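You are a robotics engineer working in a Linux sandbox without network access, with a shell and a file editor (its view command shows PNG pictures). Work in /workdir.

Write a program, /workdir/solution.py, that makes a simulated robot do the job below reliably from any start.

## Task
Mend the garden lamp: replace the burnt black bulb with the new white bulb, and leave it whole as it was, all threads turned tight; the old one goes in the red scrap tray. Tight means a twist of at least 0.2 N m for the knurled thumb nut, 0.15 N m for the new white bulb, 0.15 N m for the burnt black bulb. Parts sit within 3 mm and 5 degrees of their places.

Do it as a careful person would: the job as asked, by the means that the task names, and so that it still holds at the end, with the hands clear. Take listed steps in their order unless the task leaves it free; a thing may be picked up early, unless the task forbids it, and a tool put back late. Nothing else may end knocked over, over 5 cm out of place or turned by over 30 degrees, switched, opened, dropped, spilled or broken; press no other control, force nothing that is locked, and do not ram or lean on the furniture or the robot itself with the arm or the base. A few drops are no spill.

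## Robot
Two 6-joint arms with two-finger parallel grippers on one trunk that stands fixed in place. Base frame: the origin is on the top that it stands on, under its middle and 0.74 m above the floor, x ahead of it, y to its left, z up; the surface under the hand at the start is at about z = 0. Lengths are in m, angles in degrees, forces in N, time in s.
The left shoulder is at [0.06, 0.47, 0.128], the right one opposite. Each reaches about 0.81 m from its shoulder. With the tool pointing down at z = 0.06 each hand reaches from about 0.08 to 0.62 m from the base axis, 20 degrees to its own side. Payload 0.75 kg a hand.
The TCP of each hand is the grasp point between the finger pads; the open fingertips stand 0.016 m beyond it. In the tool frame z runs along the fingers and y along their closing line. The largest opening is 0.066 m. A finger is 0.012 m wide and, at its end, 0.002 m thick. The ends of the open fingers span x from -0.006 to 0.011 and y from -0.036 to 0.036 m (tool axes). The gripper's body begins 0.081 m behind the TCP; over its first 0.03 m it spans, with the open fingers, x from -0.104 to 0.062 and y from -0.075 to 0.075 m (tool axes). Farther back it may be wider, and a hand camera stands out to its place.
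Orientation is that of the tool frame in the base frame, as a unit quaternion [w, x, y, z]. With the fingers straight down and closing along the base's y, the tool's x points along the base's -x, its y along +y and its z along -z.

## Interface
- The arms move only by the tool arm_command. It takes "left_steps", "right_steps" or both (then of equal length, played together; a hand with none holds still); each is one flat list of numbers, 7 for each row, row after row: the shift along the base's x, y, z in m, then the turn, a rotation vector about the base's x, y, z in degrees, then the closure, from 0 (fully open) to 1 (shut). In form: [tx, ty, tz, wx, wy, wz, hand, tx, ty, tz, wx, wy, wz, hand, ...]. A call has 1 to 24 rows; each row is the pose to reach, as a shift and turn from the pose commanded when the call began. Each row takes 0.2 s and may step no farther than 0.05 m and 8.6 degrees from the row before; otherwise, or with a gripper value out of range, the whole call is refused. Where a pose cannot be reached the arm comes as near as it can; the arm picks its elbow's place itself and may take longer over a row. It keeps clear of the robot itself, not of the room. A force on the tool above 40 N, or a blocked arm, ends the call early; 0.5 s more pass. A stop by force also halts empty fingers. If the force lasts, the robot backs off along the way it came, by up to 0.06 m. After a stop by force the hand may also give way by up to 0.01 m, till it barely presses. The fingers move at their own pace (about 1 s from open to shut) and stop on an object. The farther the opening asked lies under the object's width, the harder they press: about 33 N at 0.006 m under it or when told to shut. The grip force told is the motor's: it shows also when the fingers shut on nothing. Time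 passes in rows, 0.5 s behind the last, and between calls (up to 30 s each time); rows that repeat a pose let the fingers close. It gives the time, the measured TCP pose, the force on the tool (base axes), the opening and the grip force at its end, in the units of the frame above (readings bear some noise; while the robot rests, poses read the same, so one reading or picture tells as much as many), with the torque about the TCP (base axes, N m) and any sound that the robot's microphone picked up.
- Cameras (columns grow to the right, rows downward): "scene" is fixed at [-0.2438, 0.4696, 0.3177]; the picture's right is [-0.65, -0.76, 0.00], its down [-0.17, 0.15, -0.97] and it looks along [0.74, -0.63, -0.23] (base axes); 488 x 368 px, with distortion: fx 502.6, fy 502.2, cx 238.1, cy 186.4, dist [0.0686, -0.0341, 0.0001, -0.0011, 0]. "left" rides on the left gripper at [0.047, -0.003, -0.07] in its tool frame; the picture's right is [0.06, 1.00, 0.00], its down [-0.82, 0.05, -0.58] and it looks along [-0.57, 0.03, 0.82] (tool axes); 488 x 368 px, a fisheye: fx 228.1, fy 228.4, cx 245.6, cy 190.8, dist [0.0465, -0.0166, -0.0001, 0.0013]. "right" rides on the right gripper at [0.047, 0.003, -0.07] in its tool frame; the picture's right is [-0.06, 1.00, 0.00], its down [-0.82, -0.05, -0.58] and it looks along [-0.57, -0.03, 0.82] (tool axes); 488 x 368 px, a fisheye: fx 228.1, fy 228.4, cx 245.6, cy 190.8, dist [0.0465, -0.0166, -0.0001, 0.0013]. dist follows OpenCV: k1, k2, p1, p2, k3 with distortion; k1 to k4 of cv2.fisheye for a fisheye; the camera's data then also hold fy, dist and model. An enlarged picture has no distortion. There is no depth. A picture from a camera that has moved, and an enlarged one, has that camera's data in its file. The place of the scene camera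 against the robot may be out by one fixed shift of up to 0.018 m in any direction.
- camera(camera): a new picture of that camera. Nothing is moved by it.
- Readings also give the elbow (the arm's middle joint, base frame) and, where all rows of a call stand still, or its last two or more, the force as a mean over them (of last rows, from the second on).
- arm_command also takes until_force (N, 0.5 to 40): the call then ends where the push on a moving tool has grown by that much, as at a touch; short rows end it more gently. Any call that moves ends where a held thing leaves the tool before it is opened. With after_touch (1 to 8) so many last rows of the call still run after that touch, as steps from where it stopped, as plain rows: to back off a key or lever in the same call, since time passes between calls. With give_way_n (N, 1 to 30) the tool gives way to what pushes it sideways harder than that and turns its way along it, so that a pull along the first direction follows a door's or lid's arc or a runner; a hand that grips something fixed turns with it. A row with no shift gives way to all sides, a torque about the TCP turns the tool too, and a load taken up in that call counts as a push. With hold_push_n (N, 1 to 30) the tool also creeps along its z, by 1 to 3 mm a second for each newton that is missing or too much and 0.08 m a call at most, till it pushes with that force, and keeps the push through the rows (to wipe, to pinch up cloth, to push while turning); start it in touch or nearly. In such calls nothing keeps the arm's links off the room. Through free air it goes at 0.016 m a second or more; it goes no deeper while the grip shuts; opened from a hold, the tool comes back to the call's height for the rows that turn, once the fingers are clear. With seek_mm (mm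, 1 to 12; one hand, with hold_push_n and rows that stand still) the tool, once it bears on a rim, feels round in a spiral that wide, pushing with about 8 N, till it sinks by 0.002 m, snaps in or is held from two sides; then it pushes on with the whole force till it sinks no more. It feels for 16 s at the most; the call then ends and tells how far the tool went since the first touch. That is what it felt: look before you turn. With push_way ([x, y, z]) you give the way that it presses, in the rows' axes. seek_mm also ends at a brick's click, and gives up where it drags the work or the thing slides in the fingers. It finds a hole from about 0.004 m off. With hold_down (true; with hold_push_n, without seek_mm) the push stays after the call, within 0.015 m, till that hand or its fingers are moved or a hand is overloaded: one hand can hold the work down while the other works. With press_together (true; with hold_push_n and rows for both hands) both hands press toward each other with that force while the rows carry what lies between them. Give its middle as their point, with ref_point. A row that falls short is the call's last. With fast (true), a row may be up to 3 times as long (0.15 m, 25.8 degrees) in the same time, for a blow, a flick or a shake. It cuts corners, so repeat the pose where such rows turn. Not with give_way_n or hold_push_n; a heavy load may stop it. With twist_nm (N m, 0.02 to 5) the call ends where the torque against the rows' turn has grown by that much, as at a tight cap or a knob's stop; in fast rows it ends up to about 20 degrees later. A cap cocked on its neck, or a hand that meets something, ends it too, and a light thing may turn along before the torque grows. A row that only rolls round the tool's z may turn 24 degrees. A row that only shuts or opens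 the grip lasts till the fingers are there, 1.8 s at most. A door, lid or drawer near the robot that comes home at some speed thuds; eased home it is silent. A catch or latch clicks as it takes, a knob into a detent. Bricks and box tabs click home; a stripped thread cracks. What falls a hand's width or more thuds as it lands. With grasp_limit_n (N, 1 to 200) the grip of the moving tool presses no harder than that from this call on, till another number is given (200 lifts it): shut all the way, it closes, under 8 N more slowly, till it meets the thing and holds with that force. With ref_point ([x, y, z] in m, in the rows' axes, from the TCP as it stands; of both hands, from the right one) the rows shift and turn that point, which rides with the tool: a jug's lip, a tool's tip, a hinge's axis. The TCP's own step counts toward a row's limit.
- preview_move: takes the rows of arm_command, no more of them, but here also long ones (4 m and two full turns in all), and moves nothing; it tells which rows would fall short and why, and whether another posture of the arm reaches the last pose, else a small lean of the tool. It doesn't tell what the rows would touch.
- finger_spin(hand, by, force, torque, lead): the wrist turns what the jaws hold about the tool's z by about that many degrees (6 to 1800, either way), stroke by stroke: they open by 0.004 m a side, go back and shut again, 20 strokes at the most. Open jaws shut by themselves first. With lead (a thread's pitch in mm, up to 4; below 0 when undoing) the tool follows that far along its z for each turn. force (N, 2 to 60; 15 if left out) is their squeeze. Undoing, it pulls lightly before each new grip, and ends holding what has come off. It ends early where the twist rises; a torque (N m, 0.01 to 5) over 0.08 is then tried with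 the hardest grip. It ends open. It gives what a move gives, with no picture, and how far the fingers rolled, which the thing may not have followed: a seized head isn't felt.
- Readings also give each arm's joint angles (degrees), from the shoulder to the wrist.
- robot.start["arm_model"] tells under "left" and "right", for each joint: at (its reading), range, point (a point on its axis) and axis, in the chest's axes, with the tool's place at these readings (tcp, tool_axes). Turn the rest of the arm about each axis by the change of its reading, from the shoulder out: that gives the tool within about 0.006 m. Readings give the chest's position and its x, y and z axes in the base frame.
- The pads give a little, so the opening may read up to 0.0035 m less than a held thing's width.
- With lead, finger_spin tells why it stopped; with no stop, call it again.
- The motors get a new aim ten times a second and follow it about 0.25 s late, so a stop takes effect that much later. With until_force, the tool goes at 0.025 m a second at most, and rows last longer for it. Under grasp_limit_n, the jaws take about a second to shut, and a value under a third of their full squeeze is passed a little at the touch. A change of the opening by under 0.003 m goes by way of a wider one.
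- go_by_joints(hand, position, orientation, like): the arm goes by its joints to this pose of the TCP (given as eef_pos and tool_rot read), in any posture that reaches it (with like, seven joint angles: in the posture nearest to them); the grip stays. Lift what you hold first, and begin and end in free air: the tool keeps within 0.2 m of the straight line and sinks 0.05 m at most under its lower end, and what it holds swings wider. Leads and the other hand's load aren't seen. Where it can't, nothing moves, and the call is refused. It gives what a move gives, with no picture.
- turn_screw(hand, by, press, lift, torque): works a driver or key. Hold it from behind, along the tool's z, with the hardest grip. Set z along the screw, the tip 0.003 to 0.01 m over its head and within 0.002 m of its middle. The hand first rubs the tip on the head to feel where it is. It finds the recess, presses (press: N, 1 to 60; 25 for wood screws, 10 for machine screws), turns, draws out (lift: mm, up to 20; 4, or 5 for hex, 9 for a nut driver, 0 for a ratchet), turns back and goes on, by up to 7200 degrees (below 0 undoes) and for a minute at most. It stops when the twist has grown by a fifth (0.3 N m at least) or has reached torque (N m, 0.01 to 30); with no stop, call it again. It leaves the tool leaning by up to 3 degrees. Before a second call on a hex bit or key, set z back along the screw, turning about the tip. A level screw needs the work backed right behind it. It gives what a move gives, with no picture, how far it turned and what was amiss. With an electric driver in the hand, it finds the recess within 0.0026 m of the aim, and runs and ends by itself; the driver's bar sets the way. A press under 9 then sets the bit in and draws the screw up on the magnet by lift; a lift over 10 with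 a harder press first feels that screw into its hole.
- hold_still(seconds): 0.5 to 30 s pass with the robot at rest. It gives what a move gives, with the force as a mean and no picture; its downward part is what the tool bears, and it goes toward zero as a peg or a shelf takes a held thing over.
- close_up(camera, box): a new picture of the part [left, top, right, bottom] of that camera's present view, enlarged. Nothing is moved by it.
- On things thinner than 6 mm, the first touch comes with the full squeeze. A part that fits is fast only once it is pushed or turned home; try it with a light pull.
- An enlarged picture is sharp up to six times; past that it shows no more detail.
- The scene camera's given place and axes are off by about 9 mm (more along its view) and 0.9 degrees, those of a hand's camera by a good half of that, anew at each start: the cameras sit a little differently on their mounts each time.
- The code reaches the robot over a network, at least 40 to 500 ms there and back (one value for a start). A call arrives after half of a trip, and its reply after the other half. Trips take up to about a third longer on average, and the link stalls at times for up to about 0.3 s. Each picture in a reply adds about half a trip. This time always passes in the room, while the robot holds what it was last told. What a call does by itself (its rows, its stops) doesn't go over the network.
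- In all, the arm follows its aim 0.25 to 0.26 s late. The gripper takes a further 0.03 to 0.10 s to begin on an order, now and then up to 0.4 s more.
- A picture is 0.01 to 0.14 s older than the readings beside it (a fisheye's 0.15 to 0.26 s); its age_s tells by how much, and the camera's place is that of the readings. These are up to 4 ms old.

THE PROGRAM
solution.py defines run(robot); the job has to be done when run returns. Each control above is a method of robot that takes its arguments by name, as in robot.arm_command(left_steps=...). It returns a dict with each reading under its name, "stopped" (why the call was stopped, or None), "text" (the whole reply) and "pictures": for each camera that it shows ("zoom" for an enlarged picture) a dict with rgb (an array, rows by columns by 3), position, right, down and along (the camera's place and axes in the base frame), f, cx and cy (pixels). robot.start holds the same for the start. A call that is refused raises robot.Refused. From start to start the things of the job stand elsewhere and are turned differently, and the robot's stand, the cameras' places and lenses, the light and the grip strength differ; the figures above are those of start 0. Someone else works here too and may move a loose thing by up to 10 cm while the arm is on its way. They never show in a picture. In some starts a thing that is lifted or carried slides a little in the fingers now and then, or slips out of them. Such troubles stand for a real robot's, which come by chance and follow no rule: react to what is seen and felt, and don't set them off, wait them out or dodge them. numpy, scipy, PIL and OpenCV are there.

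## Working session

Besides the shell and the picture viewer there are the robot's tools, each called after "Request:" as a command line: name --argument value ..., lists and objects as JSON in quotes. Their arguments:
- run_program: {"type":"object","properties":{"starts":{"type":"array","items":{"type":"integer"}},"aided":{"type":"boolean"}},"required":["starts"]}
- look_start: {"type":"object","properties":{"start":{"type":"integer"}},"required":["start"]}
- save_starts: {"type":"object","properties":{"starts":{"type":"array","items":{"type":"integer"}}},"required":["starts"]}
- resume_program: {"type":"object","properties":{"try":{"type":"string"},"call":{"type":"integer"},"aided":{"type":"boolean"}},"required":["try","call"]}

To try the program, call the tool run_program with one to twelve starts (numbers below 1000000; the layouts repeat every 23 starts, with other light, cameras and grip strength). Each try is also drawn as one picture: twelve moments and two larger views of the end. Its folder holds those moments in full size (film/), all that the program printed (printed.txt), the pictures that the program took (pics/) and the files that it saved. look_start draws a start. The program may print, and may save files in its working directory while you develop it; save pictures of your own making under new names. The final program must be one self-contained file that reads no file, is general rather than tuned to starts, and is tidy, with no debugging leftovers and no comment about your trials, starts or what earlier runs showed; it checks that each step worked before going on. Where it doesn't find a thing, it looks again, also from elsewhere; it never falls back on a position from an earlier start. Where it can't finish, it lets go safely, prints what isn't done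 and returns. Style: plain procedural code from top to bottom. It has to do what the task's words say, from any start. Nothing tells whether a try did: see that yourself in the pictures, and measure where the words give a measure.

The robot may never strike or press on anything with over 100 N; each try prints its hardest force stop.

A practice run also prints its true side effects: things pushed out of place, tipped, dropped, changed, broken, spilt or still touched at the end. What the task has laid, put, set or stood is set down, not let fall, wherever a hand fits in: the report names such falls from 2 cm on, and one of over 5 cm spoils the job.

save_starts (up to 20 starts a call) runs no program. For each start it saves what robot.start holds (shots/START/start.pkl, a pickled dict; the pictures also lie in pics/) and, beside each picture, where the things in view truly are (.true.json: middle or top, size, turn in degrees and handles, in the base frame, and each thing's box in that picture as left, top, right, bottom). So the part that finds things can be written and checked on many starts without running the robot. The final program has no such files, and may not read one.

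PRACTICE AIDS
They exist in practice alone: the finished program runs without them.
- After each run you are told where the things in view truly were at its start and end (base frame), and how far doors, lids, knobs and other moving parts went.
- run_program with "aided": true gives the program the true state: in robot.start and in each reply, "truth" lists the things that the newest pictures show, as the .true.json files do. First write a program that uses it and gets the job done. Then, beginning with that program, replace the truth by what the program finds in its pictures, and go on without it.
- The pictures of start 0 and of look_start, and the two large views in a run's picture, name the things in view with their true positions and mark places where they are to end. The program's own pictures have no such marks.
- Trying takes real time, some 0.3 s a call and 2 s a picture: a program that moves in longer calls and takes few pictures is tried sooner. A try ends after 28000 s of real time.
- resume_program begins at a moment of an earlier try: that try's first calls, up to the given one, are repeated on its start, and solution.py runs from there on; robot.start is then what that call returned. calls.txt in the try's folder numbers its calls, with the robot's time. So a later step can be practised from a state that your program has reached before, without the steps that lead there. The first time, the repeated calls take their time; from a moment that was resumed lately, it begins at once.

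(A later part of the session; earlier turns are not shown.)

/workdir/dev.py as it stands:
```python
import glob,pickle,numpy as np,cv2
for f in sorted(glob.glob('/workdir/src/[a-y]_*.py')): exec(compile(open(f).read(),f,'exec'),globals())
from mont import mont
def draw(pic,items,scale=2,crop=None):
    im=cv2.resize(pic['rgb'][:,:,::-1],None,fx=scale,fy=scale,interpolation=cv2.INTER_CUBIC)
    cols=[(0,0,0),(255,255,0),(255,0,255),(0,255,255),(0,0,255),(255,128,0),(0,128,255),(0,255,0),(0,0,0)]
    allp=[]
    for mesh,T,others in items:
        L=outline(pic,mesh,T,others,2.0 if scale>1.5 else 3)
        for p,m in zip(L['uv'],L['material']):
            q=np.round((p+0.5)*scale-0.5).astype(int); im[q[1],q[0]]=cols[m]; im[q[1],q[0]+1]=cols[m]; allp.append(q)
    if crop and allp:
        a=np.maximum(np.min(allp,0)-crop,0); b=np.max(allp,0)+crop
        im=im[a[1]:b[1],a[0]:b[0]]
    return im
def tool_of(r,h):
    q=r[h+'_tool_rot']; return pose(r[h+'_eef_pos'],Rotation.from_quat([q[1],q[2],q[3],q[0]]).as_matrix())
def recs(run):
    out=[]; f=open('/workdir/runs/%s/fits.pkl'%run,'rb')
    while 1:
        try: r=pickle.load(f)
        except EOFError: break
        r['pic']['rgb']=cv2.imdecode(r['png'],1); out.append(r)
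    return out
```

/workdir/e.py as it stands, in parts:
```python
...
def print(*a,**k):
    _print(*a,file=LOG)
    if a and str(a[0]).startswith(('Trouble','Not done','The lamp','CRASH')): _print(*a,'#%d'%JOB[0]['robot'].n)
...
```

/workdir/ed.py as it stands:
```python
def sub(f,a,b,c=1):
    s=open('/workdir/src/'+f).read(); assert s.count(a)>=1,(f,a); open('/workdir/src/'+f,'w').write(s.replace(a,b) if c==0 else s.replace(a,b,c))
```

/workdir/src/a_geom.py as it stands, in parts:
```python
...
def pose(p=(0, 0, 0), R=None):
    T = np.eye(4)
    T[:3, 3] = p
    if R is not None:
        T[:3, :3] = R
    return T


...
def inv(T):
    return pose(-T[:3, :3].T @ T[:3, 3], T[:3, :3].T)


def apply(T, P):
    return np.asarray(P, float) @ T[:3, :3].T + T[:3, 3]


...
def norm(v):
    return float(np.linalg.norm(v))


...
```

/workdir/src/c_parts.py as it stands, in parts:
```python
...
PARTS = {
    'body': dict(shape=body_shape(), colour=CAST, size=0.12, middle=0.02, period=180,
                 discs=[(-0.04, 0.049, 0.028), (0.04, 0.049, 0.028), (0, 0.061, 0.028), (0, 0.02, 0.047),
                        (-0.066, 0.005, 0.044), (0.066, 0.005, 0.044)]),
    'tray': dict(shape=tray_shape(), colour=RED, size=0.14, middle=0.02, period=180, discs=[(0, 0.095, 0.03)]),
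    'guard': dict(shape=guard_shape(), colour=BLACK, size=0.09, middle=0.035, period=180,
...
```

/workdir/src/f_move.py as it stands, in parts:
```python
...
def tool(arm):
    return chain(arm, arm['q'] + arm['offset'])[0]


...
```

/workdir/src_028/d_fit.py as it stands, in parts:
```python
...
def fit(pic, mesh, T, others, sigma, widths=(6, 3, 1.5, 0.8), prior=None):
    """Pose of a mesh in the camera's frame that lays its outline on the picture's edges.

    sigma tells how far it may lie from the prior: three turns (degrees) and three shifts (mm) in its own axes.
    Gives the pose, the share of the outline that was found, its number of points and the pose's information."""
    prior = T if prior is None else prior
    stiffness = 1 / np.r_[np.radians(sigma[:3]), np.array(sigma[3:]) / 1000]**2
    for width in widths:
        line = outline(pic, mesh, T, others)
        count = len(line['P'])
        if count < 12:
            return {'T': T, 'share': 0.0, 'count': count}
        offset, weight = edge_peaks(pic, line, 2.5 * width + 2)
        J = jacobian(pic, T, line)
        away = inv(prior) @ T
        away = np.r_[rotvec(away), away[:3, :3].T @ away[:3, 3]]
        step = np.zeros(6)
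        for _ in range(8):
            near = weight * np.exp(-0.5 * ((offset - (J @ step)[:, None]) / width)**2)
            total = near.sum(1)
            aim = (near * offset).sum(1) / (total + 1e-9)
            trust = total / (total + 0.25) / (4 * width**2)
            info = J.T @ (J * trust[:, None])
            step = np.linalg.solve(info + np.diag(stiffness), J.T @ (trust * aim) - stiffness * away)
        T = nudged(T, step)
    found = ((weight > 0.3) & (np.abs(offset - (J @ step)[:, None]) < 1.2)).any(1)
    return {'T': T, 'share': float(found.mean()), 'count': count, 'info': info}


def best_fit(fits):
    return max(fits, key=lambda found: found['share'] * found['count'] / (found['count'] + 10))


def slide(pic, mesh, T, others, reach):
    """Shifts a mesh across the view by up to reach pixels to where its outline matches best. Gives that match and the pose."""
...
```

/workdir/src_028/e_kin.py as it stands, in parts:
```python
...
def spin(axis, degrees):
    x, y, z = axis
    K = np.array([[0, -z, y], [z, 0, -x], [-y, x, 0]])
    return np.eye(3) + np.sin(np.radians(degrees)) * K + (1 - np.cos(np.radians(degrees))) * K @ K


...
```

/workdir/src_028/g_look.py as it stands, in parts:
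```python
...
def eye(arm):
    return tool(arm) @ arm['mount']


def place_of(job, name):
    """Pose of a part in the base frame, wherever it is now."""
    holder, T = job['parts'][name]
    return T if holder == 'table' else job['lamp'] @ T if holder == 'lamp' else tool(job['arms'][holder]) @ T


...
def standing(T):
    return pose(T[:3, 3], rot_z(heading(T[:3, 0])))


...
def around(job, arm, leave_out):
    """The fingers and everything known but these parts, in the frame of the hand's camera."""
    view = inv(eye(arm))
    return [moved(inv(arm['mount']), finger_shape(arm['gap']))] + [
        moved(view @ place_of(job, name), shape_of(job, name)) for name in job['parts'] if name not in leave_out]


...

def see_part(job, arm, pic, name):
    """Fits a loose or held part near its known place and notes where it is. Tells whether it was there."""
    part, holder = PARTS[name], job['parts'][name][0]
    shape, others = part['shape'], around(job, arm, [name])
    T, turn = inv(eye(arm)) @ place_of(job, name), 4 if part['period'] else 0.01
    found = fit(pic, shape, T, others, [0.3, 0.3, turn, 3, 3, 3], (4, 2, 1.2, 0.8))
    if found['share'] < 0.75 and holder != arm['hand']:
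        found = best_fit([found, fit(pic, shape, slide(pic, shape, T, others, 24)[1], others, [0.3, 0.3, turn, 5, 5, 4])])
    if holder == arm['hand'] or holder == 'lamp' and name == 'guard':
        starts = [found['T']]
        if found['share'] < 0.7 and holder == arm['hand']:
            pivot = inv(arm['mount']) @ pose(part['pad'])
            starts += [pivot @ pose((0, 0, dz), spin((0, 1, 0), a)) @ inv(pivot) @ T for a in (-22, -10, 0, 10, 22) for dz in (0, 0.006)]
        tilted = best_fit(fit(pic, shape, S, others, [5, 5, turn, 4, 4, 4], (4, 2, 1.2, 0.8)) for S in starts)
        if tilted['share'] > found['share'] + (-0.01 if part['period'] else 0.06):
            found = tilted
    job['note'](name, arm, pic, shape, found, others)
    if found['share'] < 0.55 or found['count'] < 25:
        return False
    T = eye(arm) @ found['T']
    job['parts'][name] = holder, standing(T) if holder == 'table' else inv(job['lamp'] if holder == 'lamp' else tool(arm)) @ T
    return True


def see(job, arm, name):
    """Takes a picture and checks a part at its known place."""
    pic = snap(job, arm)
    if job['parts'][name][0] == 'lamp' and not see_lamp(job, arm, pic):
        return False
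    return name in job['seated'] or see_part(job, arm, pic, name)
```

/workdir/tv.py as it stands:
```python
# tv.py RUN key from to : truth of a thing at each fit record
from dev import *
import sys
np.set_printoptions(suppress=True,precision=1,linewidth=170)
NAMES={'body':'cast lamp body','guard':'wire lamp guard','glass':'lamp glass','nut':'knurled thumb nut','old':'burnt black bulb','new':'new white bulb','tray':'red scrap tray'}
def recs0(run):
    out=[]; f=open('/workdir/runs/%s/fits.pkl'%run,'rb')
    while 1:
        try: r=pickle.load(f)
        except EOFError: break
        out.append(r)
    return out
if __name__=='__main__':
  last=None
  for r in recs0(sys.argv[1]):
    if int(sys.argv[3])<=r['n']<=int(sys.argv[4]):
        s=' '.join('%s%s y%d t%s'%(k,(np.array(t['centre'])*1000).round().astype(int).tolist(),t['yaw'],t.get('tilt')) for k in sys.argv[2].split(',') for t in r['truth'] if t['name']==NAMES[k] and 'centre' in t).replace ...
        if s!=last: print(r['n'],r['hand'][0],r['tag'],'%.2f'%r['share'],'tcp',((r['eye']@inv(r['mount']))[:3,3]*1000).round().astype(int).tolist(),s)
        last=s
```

View /workdir/m.png

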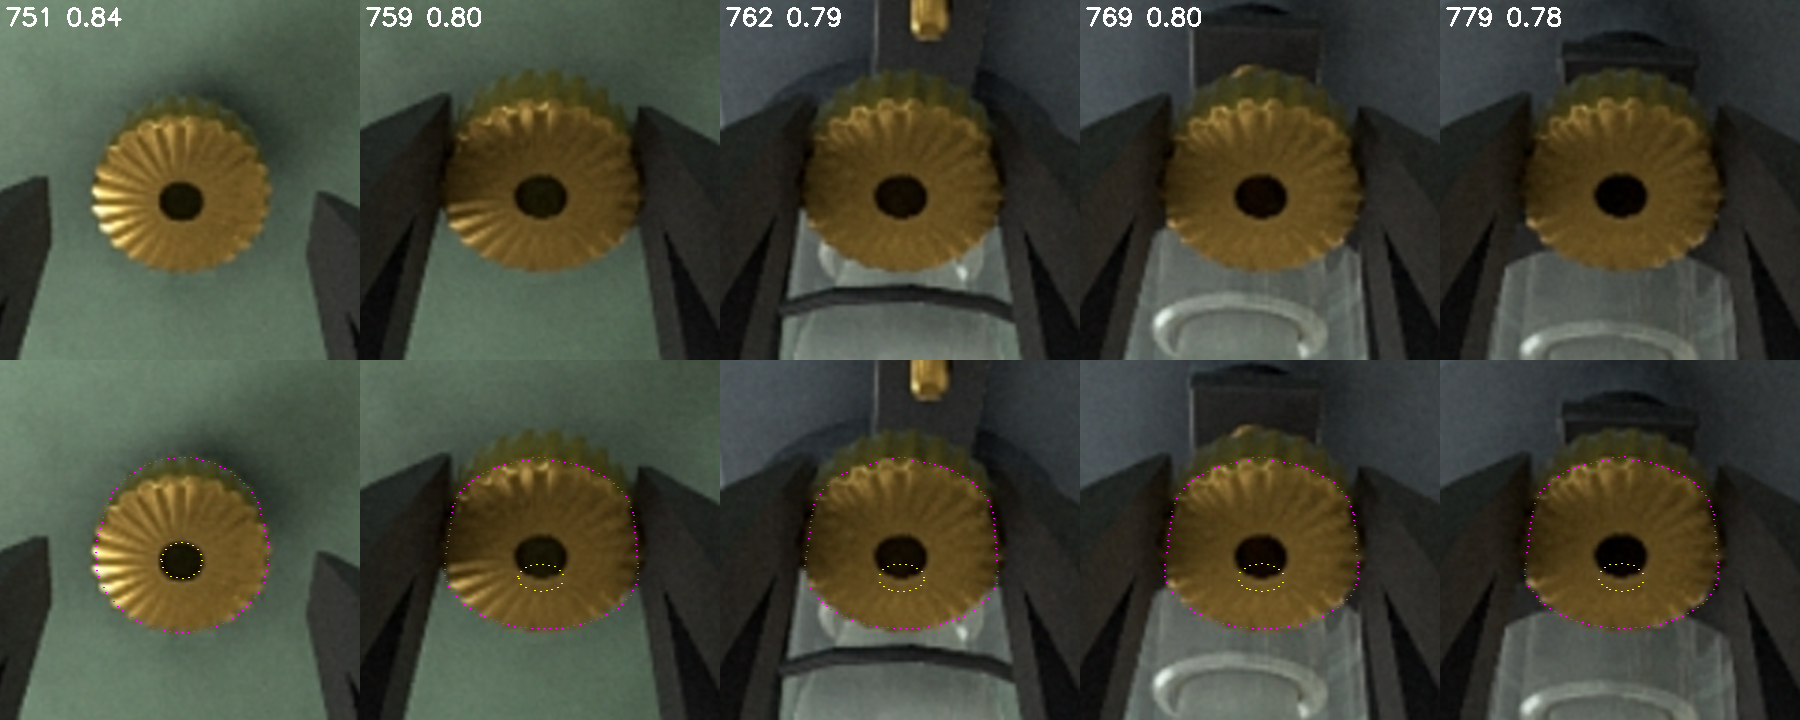

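```bash
cd /workdir && python3 - <<'E'
from ed import sub
sub('d_fit.py',"""    Gives the pose, the share of the outline that was found, its number of points and the pose's information.\"\"\"""","""    Gives the pose, the share of the outline that was found, that share with each material counting alike (even),
    the number of outline points and the pose's information.\"\"\"""")
sub('d_fit.py',"return {'T': T, 'share': 0.0, 'count': count}","return {'T': T, 'share': 0.0, 'even': 0.0, 'count': count}")
sub('d_fit.py',"""    return {'T': T, 'share': float(found.mean()), 'count': count, 'info': info}""","""    shares = [found[line['material'] == m].mean() for m in np.flatnonzero(np.bincount(line['material']) > 5)]
    return {'T': T, 'share': found.mean(), 'even': np.mean(shares + [found.mean()]), 'count': count, 'info': info}""")
sub('d_fit.py','''def best_fit(fits):
    return max(fits, key=lambda found: found['share'] * found['count'] / (found['count'] + 10))''','''def best_fit(fits, measure='share'):
    return max(fits, key=lambda found: found[measure] * found['count'] / (found['count'] + 10))''')
s=open('src/g_look.py').read()
a=s.index('def see_part'); b=s.index('def see(job')
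s=s[:a]+'''def fit_held(arm, pic, name, T, others):
    """Fits a held part that was last at T: it may have slid down the fingers or, less likely, swung between them."""
    part, down = PARTS[name], -eye(arm)[2, :3]
    turn, widths = 4 if part['period'] else 0.01, (4, 2, 1.2, 0.8)
    starts = [pose(down * slid) @ T for slid in (0, 0.003, 0.006, 0.009)]
    found = best_fit((fit(pic, part['shape'], S, others, [0.3, 0.3, turn, 3, 3, 3], widths) for S in starts), 'even')
    starts, pivot = [found['T']], inv(arm['mount']) @ pose(part['pad'])
    if found['even'] < 0.75:
        starts += [pivot @ pose((0, 0, dz), spin((0, 1, 0), a)) @ inv(pivot) @ T for a in (-22, -10, 10, 22) for dz in (0, 0.005)]
    swung = best_fit((fit(pic, part['shape'], S, others, [5, 5, turn, 4, 4, 4], widths) for S in starts), 'even')
    return swung if swung['even'] > found['even'] + (-0.01 if part['period'] else 0.06) else found


def fit_loose(pic, name, T, others, on_lamp):
    """Fits a part that was last at T; the guard may sit askew on the lamp."""
    shape, turn = PARTS[name]['shape'], 4 if PARTS[name]['period'] else 0.01
    found = fit(pic, shape, T, others, [0.3, 0.3, turn, 3, 3, 3], (4, 2, 1.2, 0.8))
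    if found['share'] < 0.75:
        found = best_fit([found, fit(pic, shape, slide(pic, shape, T, others, 24)[1], others, [0.3, 0.3, turn, 5, 5, 4])])
    if on_lamp and name == 'guard':
        askew = fit(pic, shape, found['T'], others, [5, 5, turn, 4, 4, 4], (4, 2, 1.2, 0.8))
        found = askew if askew['share'] > found['share'] - 0.01 else found
    return found


def see_part(job, arm, pic, name):
    """Fits a loose or held part near its known place and notes where it is. Tells whether it was there."""
    holder, T, others = job['parts'][name][0], inv(eye(arm)) @ place_of(job, name), around(job, arm, [name])
    found = fit_held(arm, pic, name, T, others) if holder == arm['hand'] else fit_loose(pic, name, T, others, holder == 'lamp')
    job['note'](name, arm, pic, PARTS[name]['shape'], found, others)
    if found['share'] < 0.55 or found['count'] < 25:
        return False
    T = eye(arm) @ found['T']
    job['parts'][name] = holder, standing(T) if holder == 'table' else inv(job['lamp'] if holder == 'lamp' else tool(arm)) @ T
    return True


'''+s[b:]
open('src/g_look.py','w').write(s)
E
cat > t19.py <<'E'
# offline: in-hand fits, new against recorded
from tv import *
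import time
def fake(r):
    arm=dict(hand=r['hand'],mount=r['mount'],gap=r['gap']); G=globals()
    import dev
    dev.tool=lambda a: r['eye']@inv(r['mount'])
    job=dict(parts=dict(r['parts']),seated=r['seated'],lamp=r['lamp'],arms={r['hand']:arm},note=lambda *a:None)
    return job,arm
if __name__=='__main__':
  for run in sys.argv[1:]:
    out=[]; stats={}
    for r in recs0(run):
        n=r['tag']
        if n in r['parts'] and r['parts'][n][0]==r['hand']:
            r['pic']['rgb']=cv2.imdecode(r['png'],1); job,arm=fake(r)
            T0=inv(eye(arm))@place_of(job,n); t0=time.time()
            f=fit_held(arm,r['pic'],n,T0,around(job,arm,[n])); dt=time.time()-t0
            D=inv(r['T'])@f['T']; ang=np.degrees(np.arccos(min(1,D[2,2])))
            stats.setdefault(n[:3],[]).append((f['even'],dt))
            if norm(D[:3,3])>0.001 or ang>1.5 or f['even']<0.7:
                W=r['eye']@f['T']; key={'nut':'nut','old':'old','new':'new','gua':'guard','gla':'glass'}[n[:3]]
                ts=[t for t in r['truth'] if t['name']==NAMES[key] and 'centre' in t]
                t=min(ts,key=lambda t:norm(t['centre'][:2]-W[:2,3])) if ts else {}
                print(run,r['n'],n,'old %.2f new %.2f/%.2f'%(r['share'],f['share'],f['even']),'d',D[:3,3]*1000,'ang %.1f'%ang,'tilt old %.1f new %.1f true %s'%(np.degrees(np.arccos(min(1,(r['eye']@r['T'])[2,2]))),np.degrees(np.arccos(min(1,W[2,2]))),t.get('tilt')))
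    print(run,{k:(round(min(e for e,_ in v),2),round(np.median([e for e,_ in v]),2),round(np.mean([t for _,t in v]),1)) for k,v in stats.items()})
E
(python3 t19.py 028_start11 028_start7 028_start9 028_start10 028_start12 > o1.txt & python3 t19.py 028_start13 028_start15 028_start17 028_start18 028_start19 > o2.txt; wait); cat o1.txt o2.txt | sed 's/np.float64//g' | cut -c1-170
```

```text
028_start11 127 nut a old 0.82 new 0.86/0.88 d [ 0.2 -0.4 -0. ] ang 2.6 tilt old 0.1 new 2.6 true 4
028_start11 361 old bulb old 0.71 new 0.86/0.86 d [-8.7 18.4  3.9] ang 22.3 tilt old 40.6 new 62.9 true 41
028_start11 649 nut a old 0.80 new 0.85/0.89 d [ 0.3  0.2 -0. ] ang 2.0 tilt old 0.0 new 2.0 true 0
028_start11 653 nut a old 0.80 new 0.82/0.87 d [-0.4  0.5 -0.9] ang 0.0 tilt old 0.8 new 0.8 true 0
028_start11 759 nut b old 0.80 new 0.76/0.80 d [ 1.2  0.8 -0.4] ang 17.2 tilt old 17.6 new 0.4 true 0
028_start11 762 nut b old 0.79 new 0.68/0.72 d [ 2.6  1.5 -0.9] ang 19.5 tilt old 0.2 new 19.5 true 17
028_start11 769 nut b old 0.80 new 0.73/0.79 d [ 2.4  1.3 -0.8] ang 19.5 tilt old 0.5 new 19.3 true 17
028_start11 774 nut b old 0.75 new 0.72/0.76 d [-0.6 -0.4  0.8] ang 16.0 tilt old 0.4 new 16.1 true 17
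028_start11 779 nut b old 0.78 new 0.74/0.72 d [-0.5 -0.2  0.9] ang 17.9 tilt old 0.4 new 17.9 true 17
028_start11 {'nut': ((0.72), (0.87), (2.0)), 'gua': ((0.79), (0.86), (2.0)), 'gla': ((0.82), (0.93), (1.3)), 'old': ((0.86), (0.91), (3.0)), 'new': ((0.84), (0.87), (1.2)
028_start7 115 nut a old 0.71 new 0.75/0.81 d [0.5 0.2 0.3] ang 2.4 tilt old 0.2 new 2.6 true 0
028_start7 119 nut a old 0.79 new 0.75/0.77 d [-1.   0.1  0.2] ang 15.2 tilt old 15.4 new 0.3 true 0
028_start7 195 nut b old 0.75 new 0.69/0.70 d [-0.1  0.4  0. ] ang 2.5 tilt old 2.5 new 0.1 true 0
028_start7 201 nut b old 0.78 new 0.70/0.69 d [ 2.2 -0.2 -0.6] ang 15.9 tilt old 15.8 new 0.5 true 3
028_start7 373 old bulb old 0.91 new 0.99/0.99 d [-6.1  5.6  0.7] ang 9.0 tilt old 40.6 new 49.6 true 40
028_start7 408 new bulb old 0.92 new 0.94/0.94 d [3.3 8.9 0.9] ang 10.2 tilt old 0.7 new 10.9 true 1
028_start7 594 nut a old 0.71 new 0.71/0.70 d [0. 0. 0.] ang 0.0 tilt old 0.3 new 0.3 true 0
028_start7 597 nut a old 0.76 new 0.70/0.74 d [ 1.3 -0.   1.4] ang 13.0 tilt old 16.1 new 3.1 true 1
028_start7 601 nut a old 0.78 new 0.73/0.72 d [1.5 0.1 1.6] ang 13.2 tilt old 9.9 new 7.0 true 9
028_start7 608 nut a old 0.72 new 0.75/0.80 d [-2.3  0.1 -0.5] ang 17.3 tilt old 0.2 new 17.5 true 15
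028_start7 612 nut a old 0.76 new 0.74/0.79 d [-2.4  0.1 -0.5] ang 17.7 tilt old 0.4 new 18.1 true 16
028_start7 616 nut a old 0.76 new 0.72/0.72 d [-1.9  0.  -0.2] ang 17.6 tilt old 0.4 new 18.0 true 16
028_start7 621 nut a old 0.77 new 0.74/0.77 d [-2.5  0.1 -0.5] ang 18.2 tilt old 0.2 new 18.0 true 15
028_start7 626 nut a old 0.76 new 0.67/0.73 d [-2.2  0.1 -0.6] ang 17.0 tilt old 0.4 new 17.0 true 14
028_start7 709 nut b old 0.74 new 0.67/0.66 d [0.5 0.  1. ] ang 15.6 tilt old 15.2 new 0.4 true 0
028_start7 714 nut b old 0.75 new 0.69/0.71 d [-1.3 -3.4 -1. ] ang 20.5 tilt old 11.6 new 11.8 true 9
028_start7 720 nut b old 0.76 new 0.74/0.78 d [-1.  -3.1 -0.9] ang 19.4 tilt old 11.4 new 11.5 true 8
028_start7 {'nut': ((0.66), (0.72), (1.2)), 'gua': ((0.8), (0.9), (1.8)), 'gla': ((0.84), (0.88), (1.2)), 'old': ((0.95), (0.97), (1.3)), 'new': ((0.83), (0.89), (1.0))}
028_start9 338 old bulb old 0.90 new 1.00/1.00 d [ 8.2 -0.9  0.7] ang 8.9 tilt old 39.9 new 48.7 true 40
028_start9 368 new bulb old 0.91 new 0.92/0.92 d [-0.9  0.9  0. ] ang 1.3 tilt old 0.3 new 1.1 true 0
028_start9 {'nut': ((0.77), (0.84), (0.6)), 'gua': ((0.76), (0.81), (1.8)), 'gla': ((0.78), (0.86), (0.8)), 'old': ((0.97), (0.98), (1.2)), 'new': ((0.82), (0.94), (0.6))
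028_start10 386 old bulb old 0.77 new 0.88/0.88 d [-16.    9.    3.3] ang 20.1 tilt old 39.8 new 59.9 true 40
028_start10 736 nut b old 0.77 new 0.70/0.72 d [-1.  -0.2  1.6] ang 14.0 tilt old 14.3 new 0.5 true 0
028_start10 739 nut b old 0.80 new 0.79/0.65 d [ 0.1 -0.  -0.1] ang 0.0 tilt old 0.1 new 0.1 true 14
028_start10 744 nut b old 0.79 new 0.70/0.73 d [ 2.5  0.1 -0.3] ang 18.3 tilt old 1.1 new 18.8 true 15
028_start10 751 nut b old 0.77 new 0.75/0.80 d [ 2.7 -0.1 -0.6] ang 18.2 tilt old 0.1 new 18.1 true 14
028_start10 756 nut b old 0.82 new 0.73/0.78 d [ 2.6  0.  -0.3] ang 19.2 tilt old 0.2 new 19.0 true 14
028_start10 {'nut': ((0.65), (0.8), (0.9)), 'gua': ((0.83), (0.87), (1.5)), 'gla': ((0.95), (0.97), (0.9)), 'old': ((0.88), (0.92), (1.1)), 'new': ((0.77), (0.89), (0.7))
028_start12 211 nut b old 0.72 new 0.72/0.69 d [-0.  0.  0.] ang 0.0 tilt old 0.3 new 0.3 true 0
028_start12 348 old bulb old 0.76 new 0.84/0.84 d [8.9 1.5 0.8] ang 9.7 tilt old 39.9 new 49.5 true 40
028_start12 762 nut b old 0.70 new 0.70/0.65 d [-0. -0.  0.] ang 0.0 tilt old 0.2 new 0.2 true 0
028_start12 765 nut b old 0.71 new 0.72/0.67 d [ 0.1 -0.  -0.1] ang 0.0 tilt old 0.4 new 0.4 true 1
028_start12 776 nut b old 0.75 new 0.79/0.80 d [-1.   0.1  0.6] ang 4.3 tilt old 0.3 new 4.0 true 3
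028_start12 788 nut b old 0.76 new 0.80/0.84 d [-1.1 -0.   0.8] ang 4.0 tilt old 0.7 new 4.6 true 3
028_start12 {'nut': ((0.65), (0.77), (0.4)), 'gua': ((0.79), (0.88), (0.7)), 'gla': ((0.81), (0.89), (0.5)), 'old': ((0.84), (0.91), (2.8)), 'new': ((0.76), (0.9), (0.4))
028_start13 334 old bulb old 0.73 new 0.90/0.90 d [-8.4 16.2  3.1] ang 19.9 tilt old 39.5 new 59.4 true 39
028_start13 361 new bulb old 0.92 new 0.93/0.93 d [-0.4  2.7  0. ] ang 2.9 tilt old 6.1 new 9.0 true 1
028_start13 569 nut a old 0.76 new 0.80/0.86 d [0.7 0.2 0.4] ang 2.6 tilt old 0.1 new 2.5 true 0
028_start13 {'nut': ((0.76), (0.8), (0.8)), 'gua': ((0.86), (0.88), (2.1)), 'gla': ((0.88), (0.95), (1.2)), 'old': ((0.9), (0.91), (2.9)), 'new': ((0.93), (0.99), (1.3))}
028_start15 199 nut b old 0.73 new 0.75/0.76 d [ 0.6  0.1 -0.9] ang 0.0 tilt old 0.2 new 0.2 true 0
028_start15 347 old bulb old 0.72 new 0.84/0.84 d [-14.3  12.9   3.8] ang 21.2 tilt old 39.8 new 61.0 true 40
028_start15 679 nut b old 0.77 new 0.70/0.68 d [ 0.8 -0.5 -0.4] ang 4.7 tilt old 4.8 new 0.3 true 0
028_start15 {'nut': ((0.68), (0.78), (1.1)), 'gua': ((0.82), (0.87), (1.7)), 'gla': ((0.83), (0.97), (1.5)), 'old': ((0.84), (0.92), (4.6)), 'new': ((0.87), (0.95), (0.7)
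028_start17 389 old bulb old 0.75 new 0.90/0.90 d [9.9 0.5 1. ] ang 10.7 tilt old 39.5 new 50.2 true 39
028_start17 414 new bulb old 0.96 new 1.00/1.00 d [ 1.4 -1.5  0. ] ang 2.2 tilt old 0.1 new 2.0 true 0
028_start17 463 new bulb old 0.90 new 0.92/0.92 d [ 3.  -2.3  0.1] ang 4.0 tilt old 0.2 new 3.9 true 0
028_start17 774 nut a old 0.82 new 0.77/0.75 d [-0.2  0.2 -0.2] ang 1.5 tilt old 2.1 new 0.6 true 1
028_start17 {'nut': ((0.75), (0.84), (0.5)), 'gua': ((0.83), (0.87), (1.8)), 'gla': ((0.86), (0.91), (0.8)), 'old': ((0.9), (0.94), (1.1)), 'new': ((0.86), (0.92), (0.7))
028_start18 124 nut a old 0.76 new 0.77/0.82 d [-0.7 -0.  -0.9] ang 0.0 tilt old 0.2 new 0.2 true 0
028_start18 353 old bulb old 0.84 new 1.00/1.00 d [19.2  3.4  3.6] ang 21.3 tilt old 39.3 new 60.5 true 40
028_start18 762 nut b old 0.76 new 0.82/0.87 d [-0.9 -0.3  0.6] ang 3.9 tilt old 0.3 new 4.0 true 0
028_start18 {'nut': ((0.76), (0.84), (0.5)), 'gua': ((0.77), (0.88), (1.6)), 'gla': ((0.86), (0.91), (1.0)), 'old': ((0.97), (0.98), (1.2)), 'new': ((0.84), (0.97), (1.0)
028_start19 346 old bulb old 0.87 new 0.89/0.89 d [-1.1  0.9 -0. ] ang 1.5 tilt old 52.2 new 51.7 true 31
028_start19 373 new bulb old 0.98 new 1.00/1.00 d [ 1.7 -1.3  0. ] ang 2.3 tilt old 0.1 new 2.4 true 0
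028_start19 609 nut a old 0.77 new 0.77/0.83 d [ 0.5 -0.3  0.3] ang 2.2 tilt old 3.0 new 4.4 true 3
028_start19 736 nut b old 0.73 new 0.73/0.69 d [-0. -0.  0.] ang 0.0 tilt old 0.7 new 0.7 true 1
028_start19 755 nut b old 0.71 new 0.77/0.80 d [-0.5  0.1  0.4] ang 1.6 tilt old 0.3 new 1.6 true 0
028_start19 {'nut': ((0.69), (0.76), (1.0)), 'gua': ((0.82), (0.87), (1.5)), 'gla': ((0.75), (0.83), (0.9)), 'old': ((0.85), (0.87), (1.3)), 'new': ((0.95), (0.98), (0.6)
```

```bash
cd /workdir && cat > t20.py <<'E'
# per carry: slide along gravity, from truth and readings
from tv import *
for run in sys.argv[1:]:
    out=''; cur=None
    for r in recs0(run):
        n=r['tag']
        if n in r['parts'] and r['parts'][n][0]==r['hand']:
            p=PARTS[n]; H=r['mount']@r['T']; z=1000*(apply(H,(0,0,p['grip']))-p['pad'])[2]
            if cur is None or cur[0]!=n or r['n']-cur[1]>40:
                z0=1000*(apply(r['parts'][n][1],(0,0,p['grip']))-p['pad'])[2]; out+=' | %s %.0f:'%(n[:3],z0); last=None
            if last is None or abs(z-last)>1: out+=' %.0f'%z; last=z
            cur=(n,r['n'])
    print(run[-7:],out)
E
python3 t20.py $(ls runs | grep -E "^02[78]")
```

```text
_start1  | nut -1: -0
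_start2 
_start3  | nut -2: -2 -3
_start4 
_start5 
_start6  | nut -0: -0
start10  | nut -2: -2 0 | nut -2: -2 -1 | gua -1: -1 | gla -1: -1 | old -1: -1 | new -1: -1 | gla -0: -1 | gua -1: -1 | nut -1: -1 -2 | nut -0: 2
start11  | nut -1: 3 5 | nut -2: -1 -0 | gua -2: -2 | gla -2: -2 | old 0: 0 | new -2: -2 | gla -2: -2 | gua -1: -1 | nut -1: -1 -2 | nut -1: 1
start12  | nut -3: -3 | nut -2: -1 | gua -0: -0 | gla -2: -3 | old -0: -1 | new -3: -3 | gla -3: -4 | gua -2: -2 | nut -2: -2 | nut -2: -1 -2
start13  | nut -2: -2 | nut -3: -3 | gua -0: -1 | gla -1: -1 | old -2: -3 | new -2: -2 | gla -2: -2 | gua -3: -3 | nut -2: -1 | nut 0: 0 -1
start14  | nut -1: -0 | nut -1: -0 | gua -1: 0 | gla -1: -1 | old -3: -3
start15  | nut -1: -1 1 | nut -1: -1 0 | gua -1: -1 | gla 0: -0 | old -1: -1 | new -1: -1 | gla -3: -3 | gua -1: -1 2 | nut -1: -1 -2 | nut -0: 0 -1
start17  | nut -2: -1 | nut -3: -2 -1 | gua -2: -2 | gla -3: -2 | old -0: -0 | new -3: -2 | gla -1: -1 | gua -2: -2 | nut -0: 0 -1 | nut 0: 1 0
start18  | nut -2: -1 | nut -2: -2 -1 | gua -1: -1 | gla -3: -3 | old -5: -5 | new -3: -4 | gla -2: -2 | gua -1: -1 | nut 1: 1 | nut -1: -0
start19  | nut 2: 1 | nut -1: -0 1 | gua -2: -2 | gla -2: -2 | old -4: -4 | new -2: -2 | gla -2: -3 | gua -2: -1 | nut 0: 1 | nut -0: 1 0
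_start7  | nut 0: 0 2 | nut -1: -1 1 | gua -3: -3 | gla -2: -2 | old -1: -1 | new -3: -3 | gla -2: -2 | gua -1: -1 | nut -2: -1 -0 | nut -1: -1 0
_start8  | nut -2: -2 | nut -1: -0 3 1 -5
_start9  | nut -1: -0 | nut -1: -1 1 | gua -1: -0 | gla -1: -1 | old -1: -0 | new -2: -2 | gla -1: -1 | gua -1: -1 | nut -1: -1 -2 | nut -1: -1 -2
```

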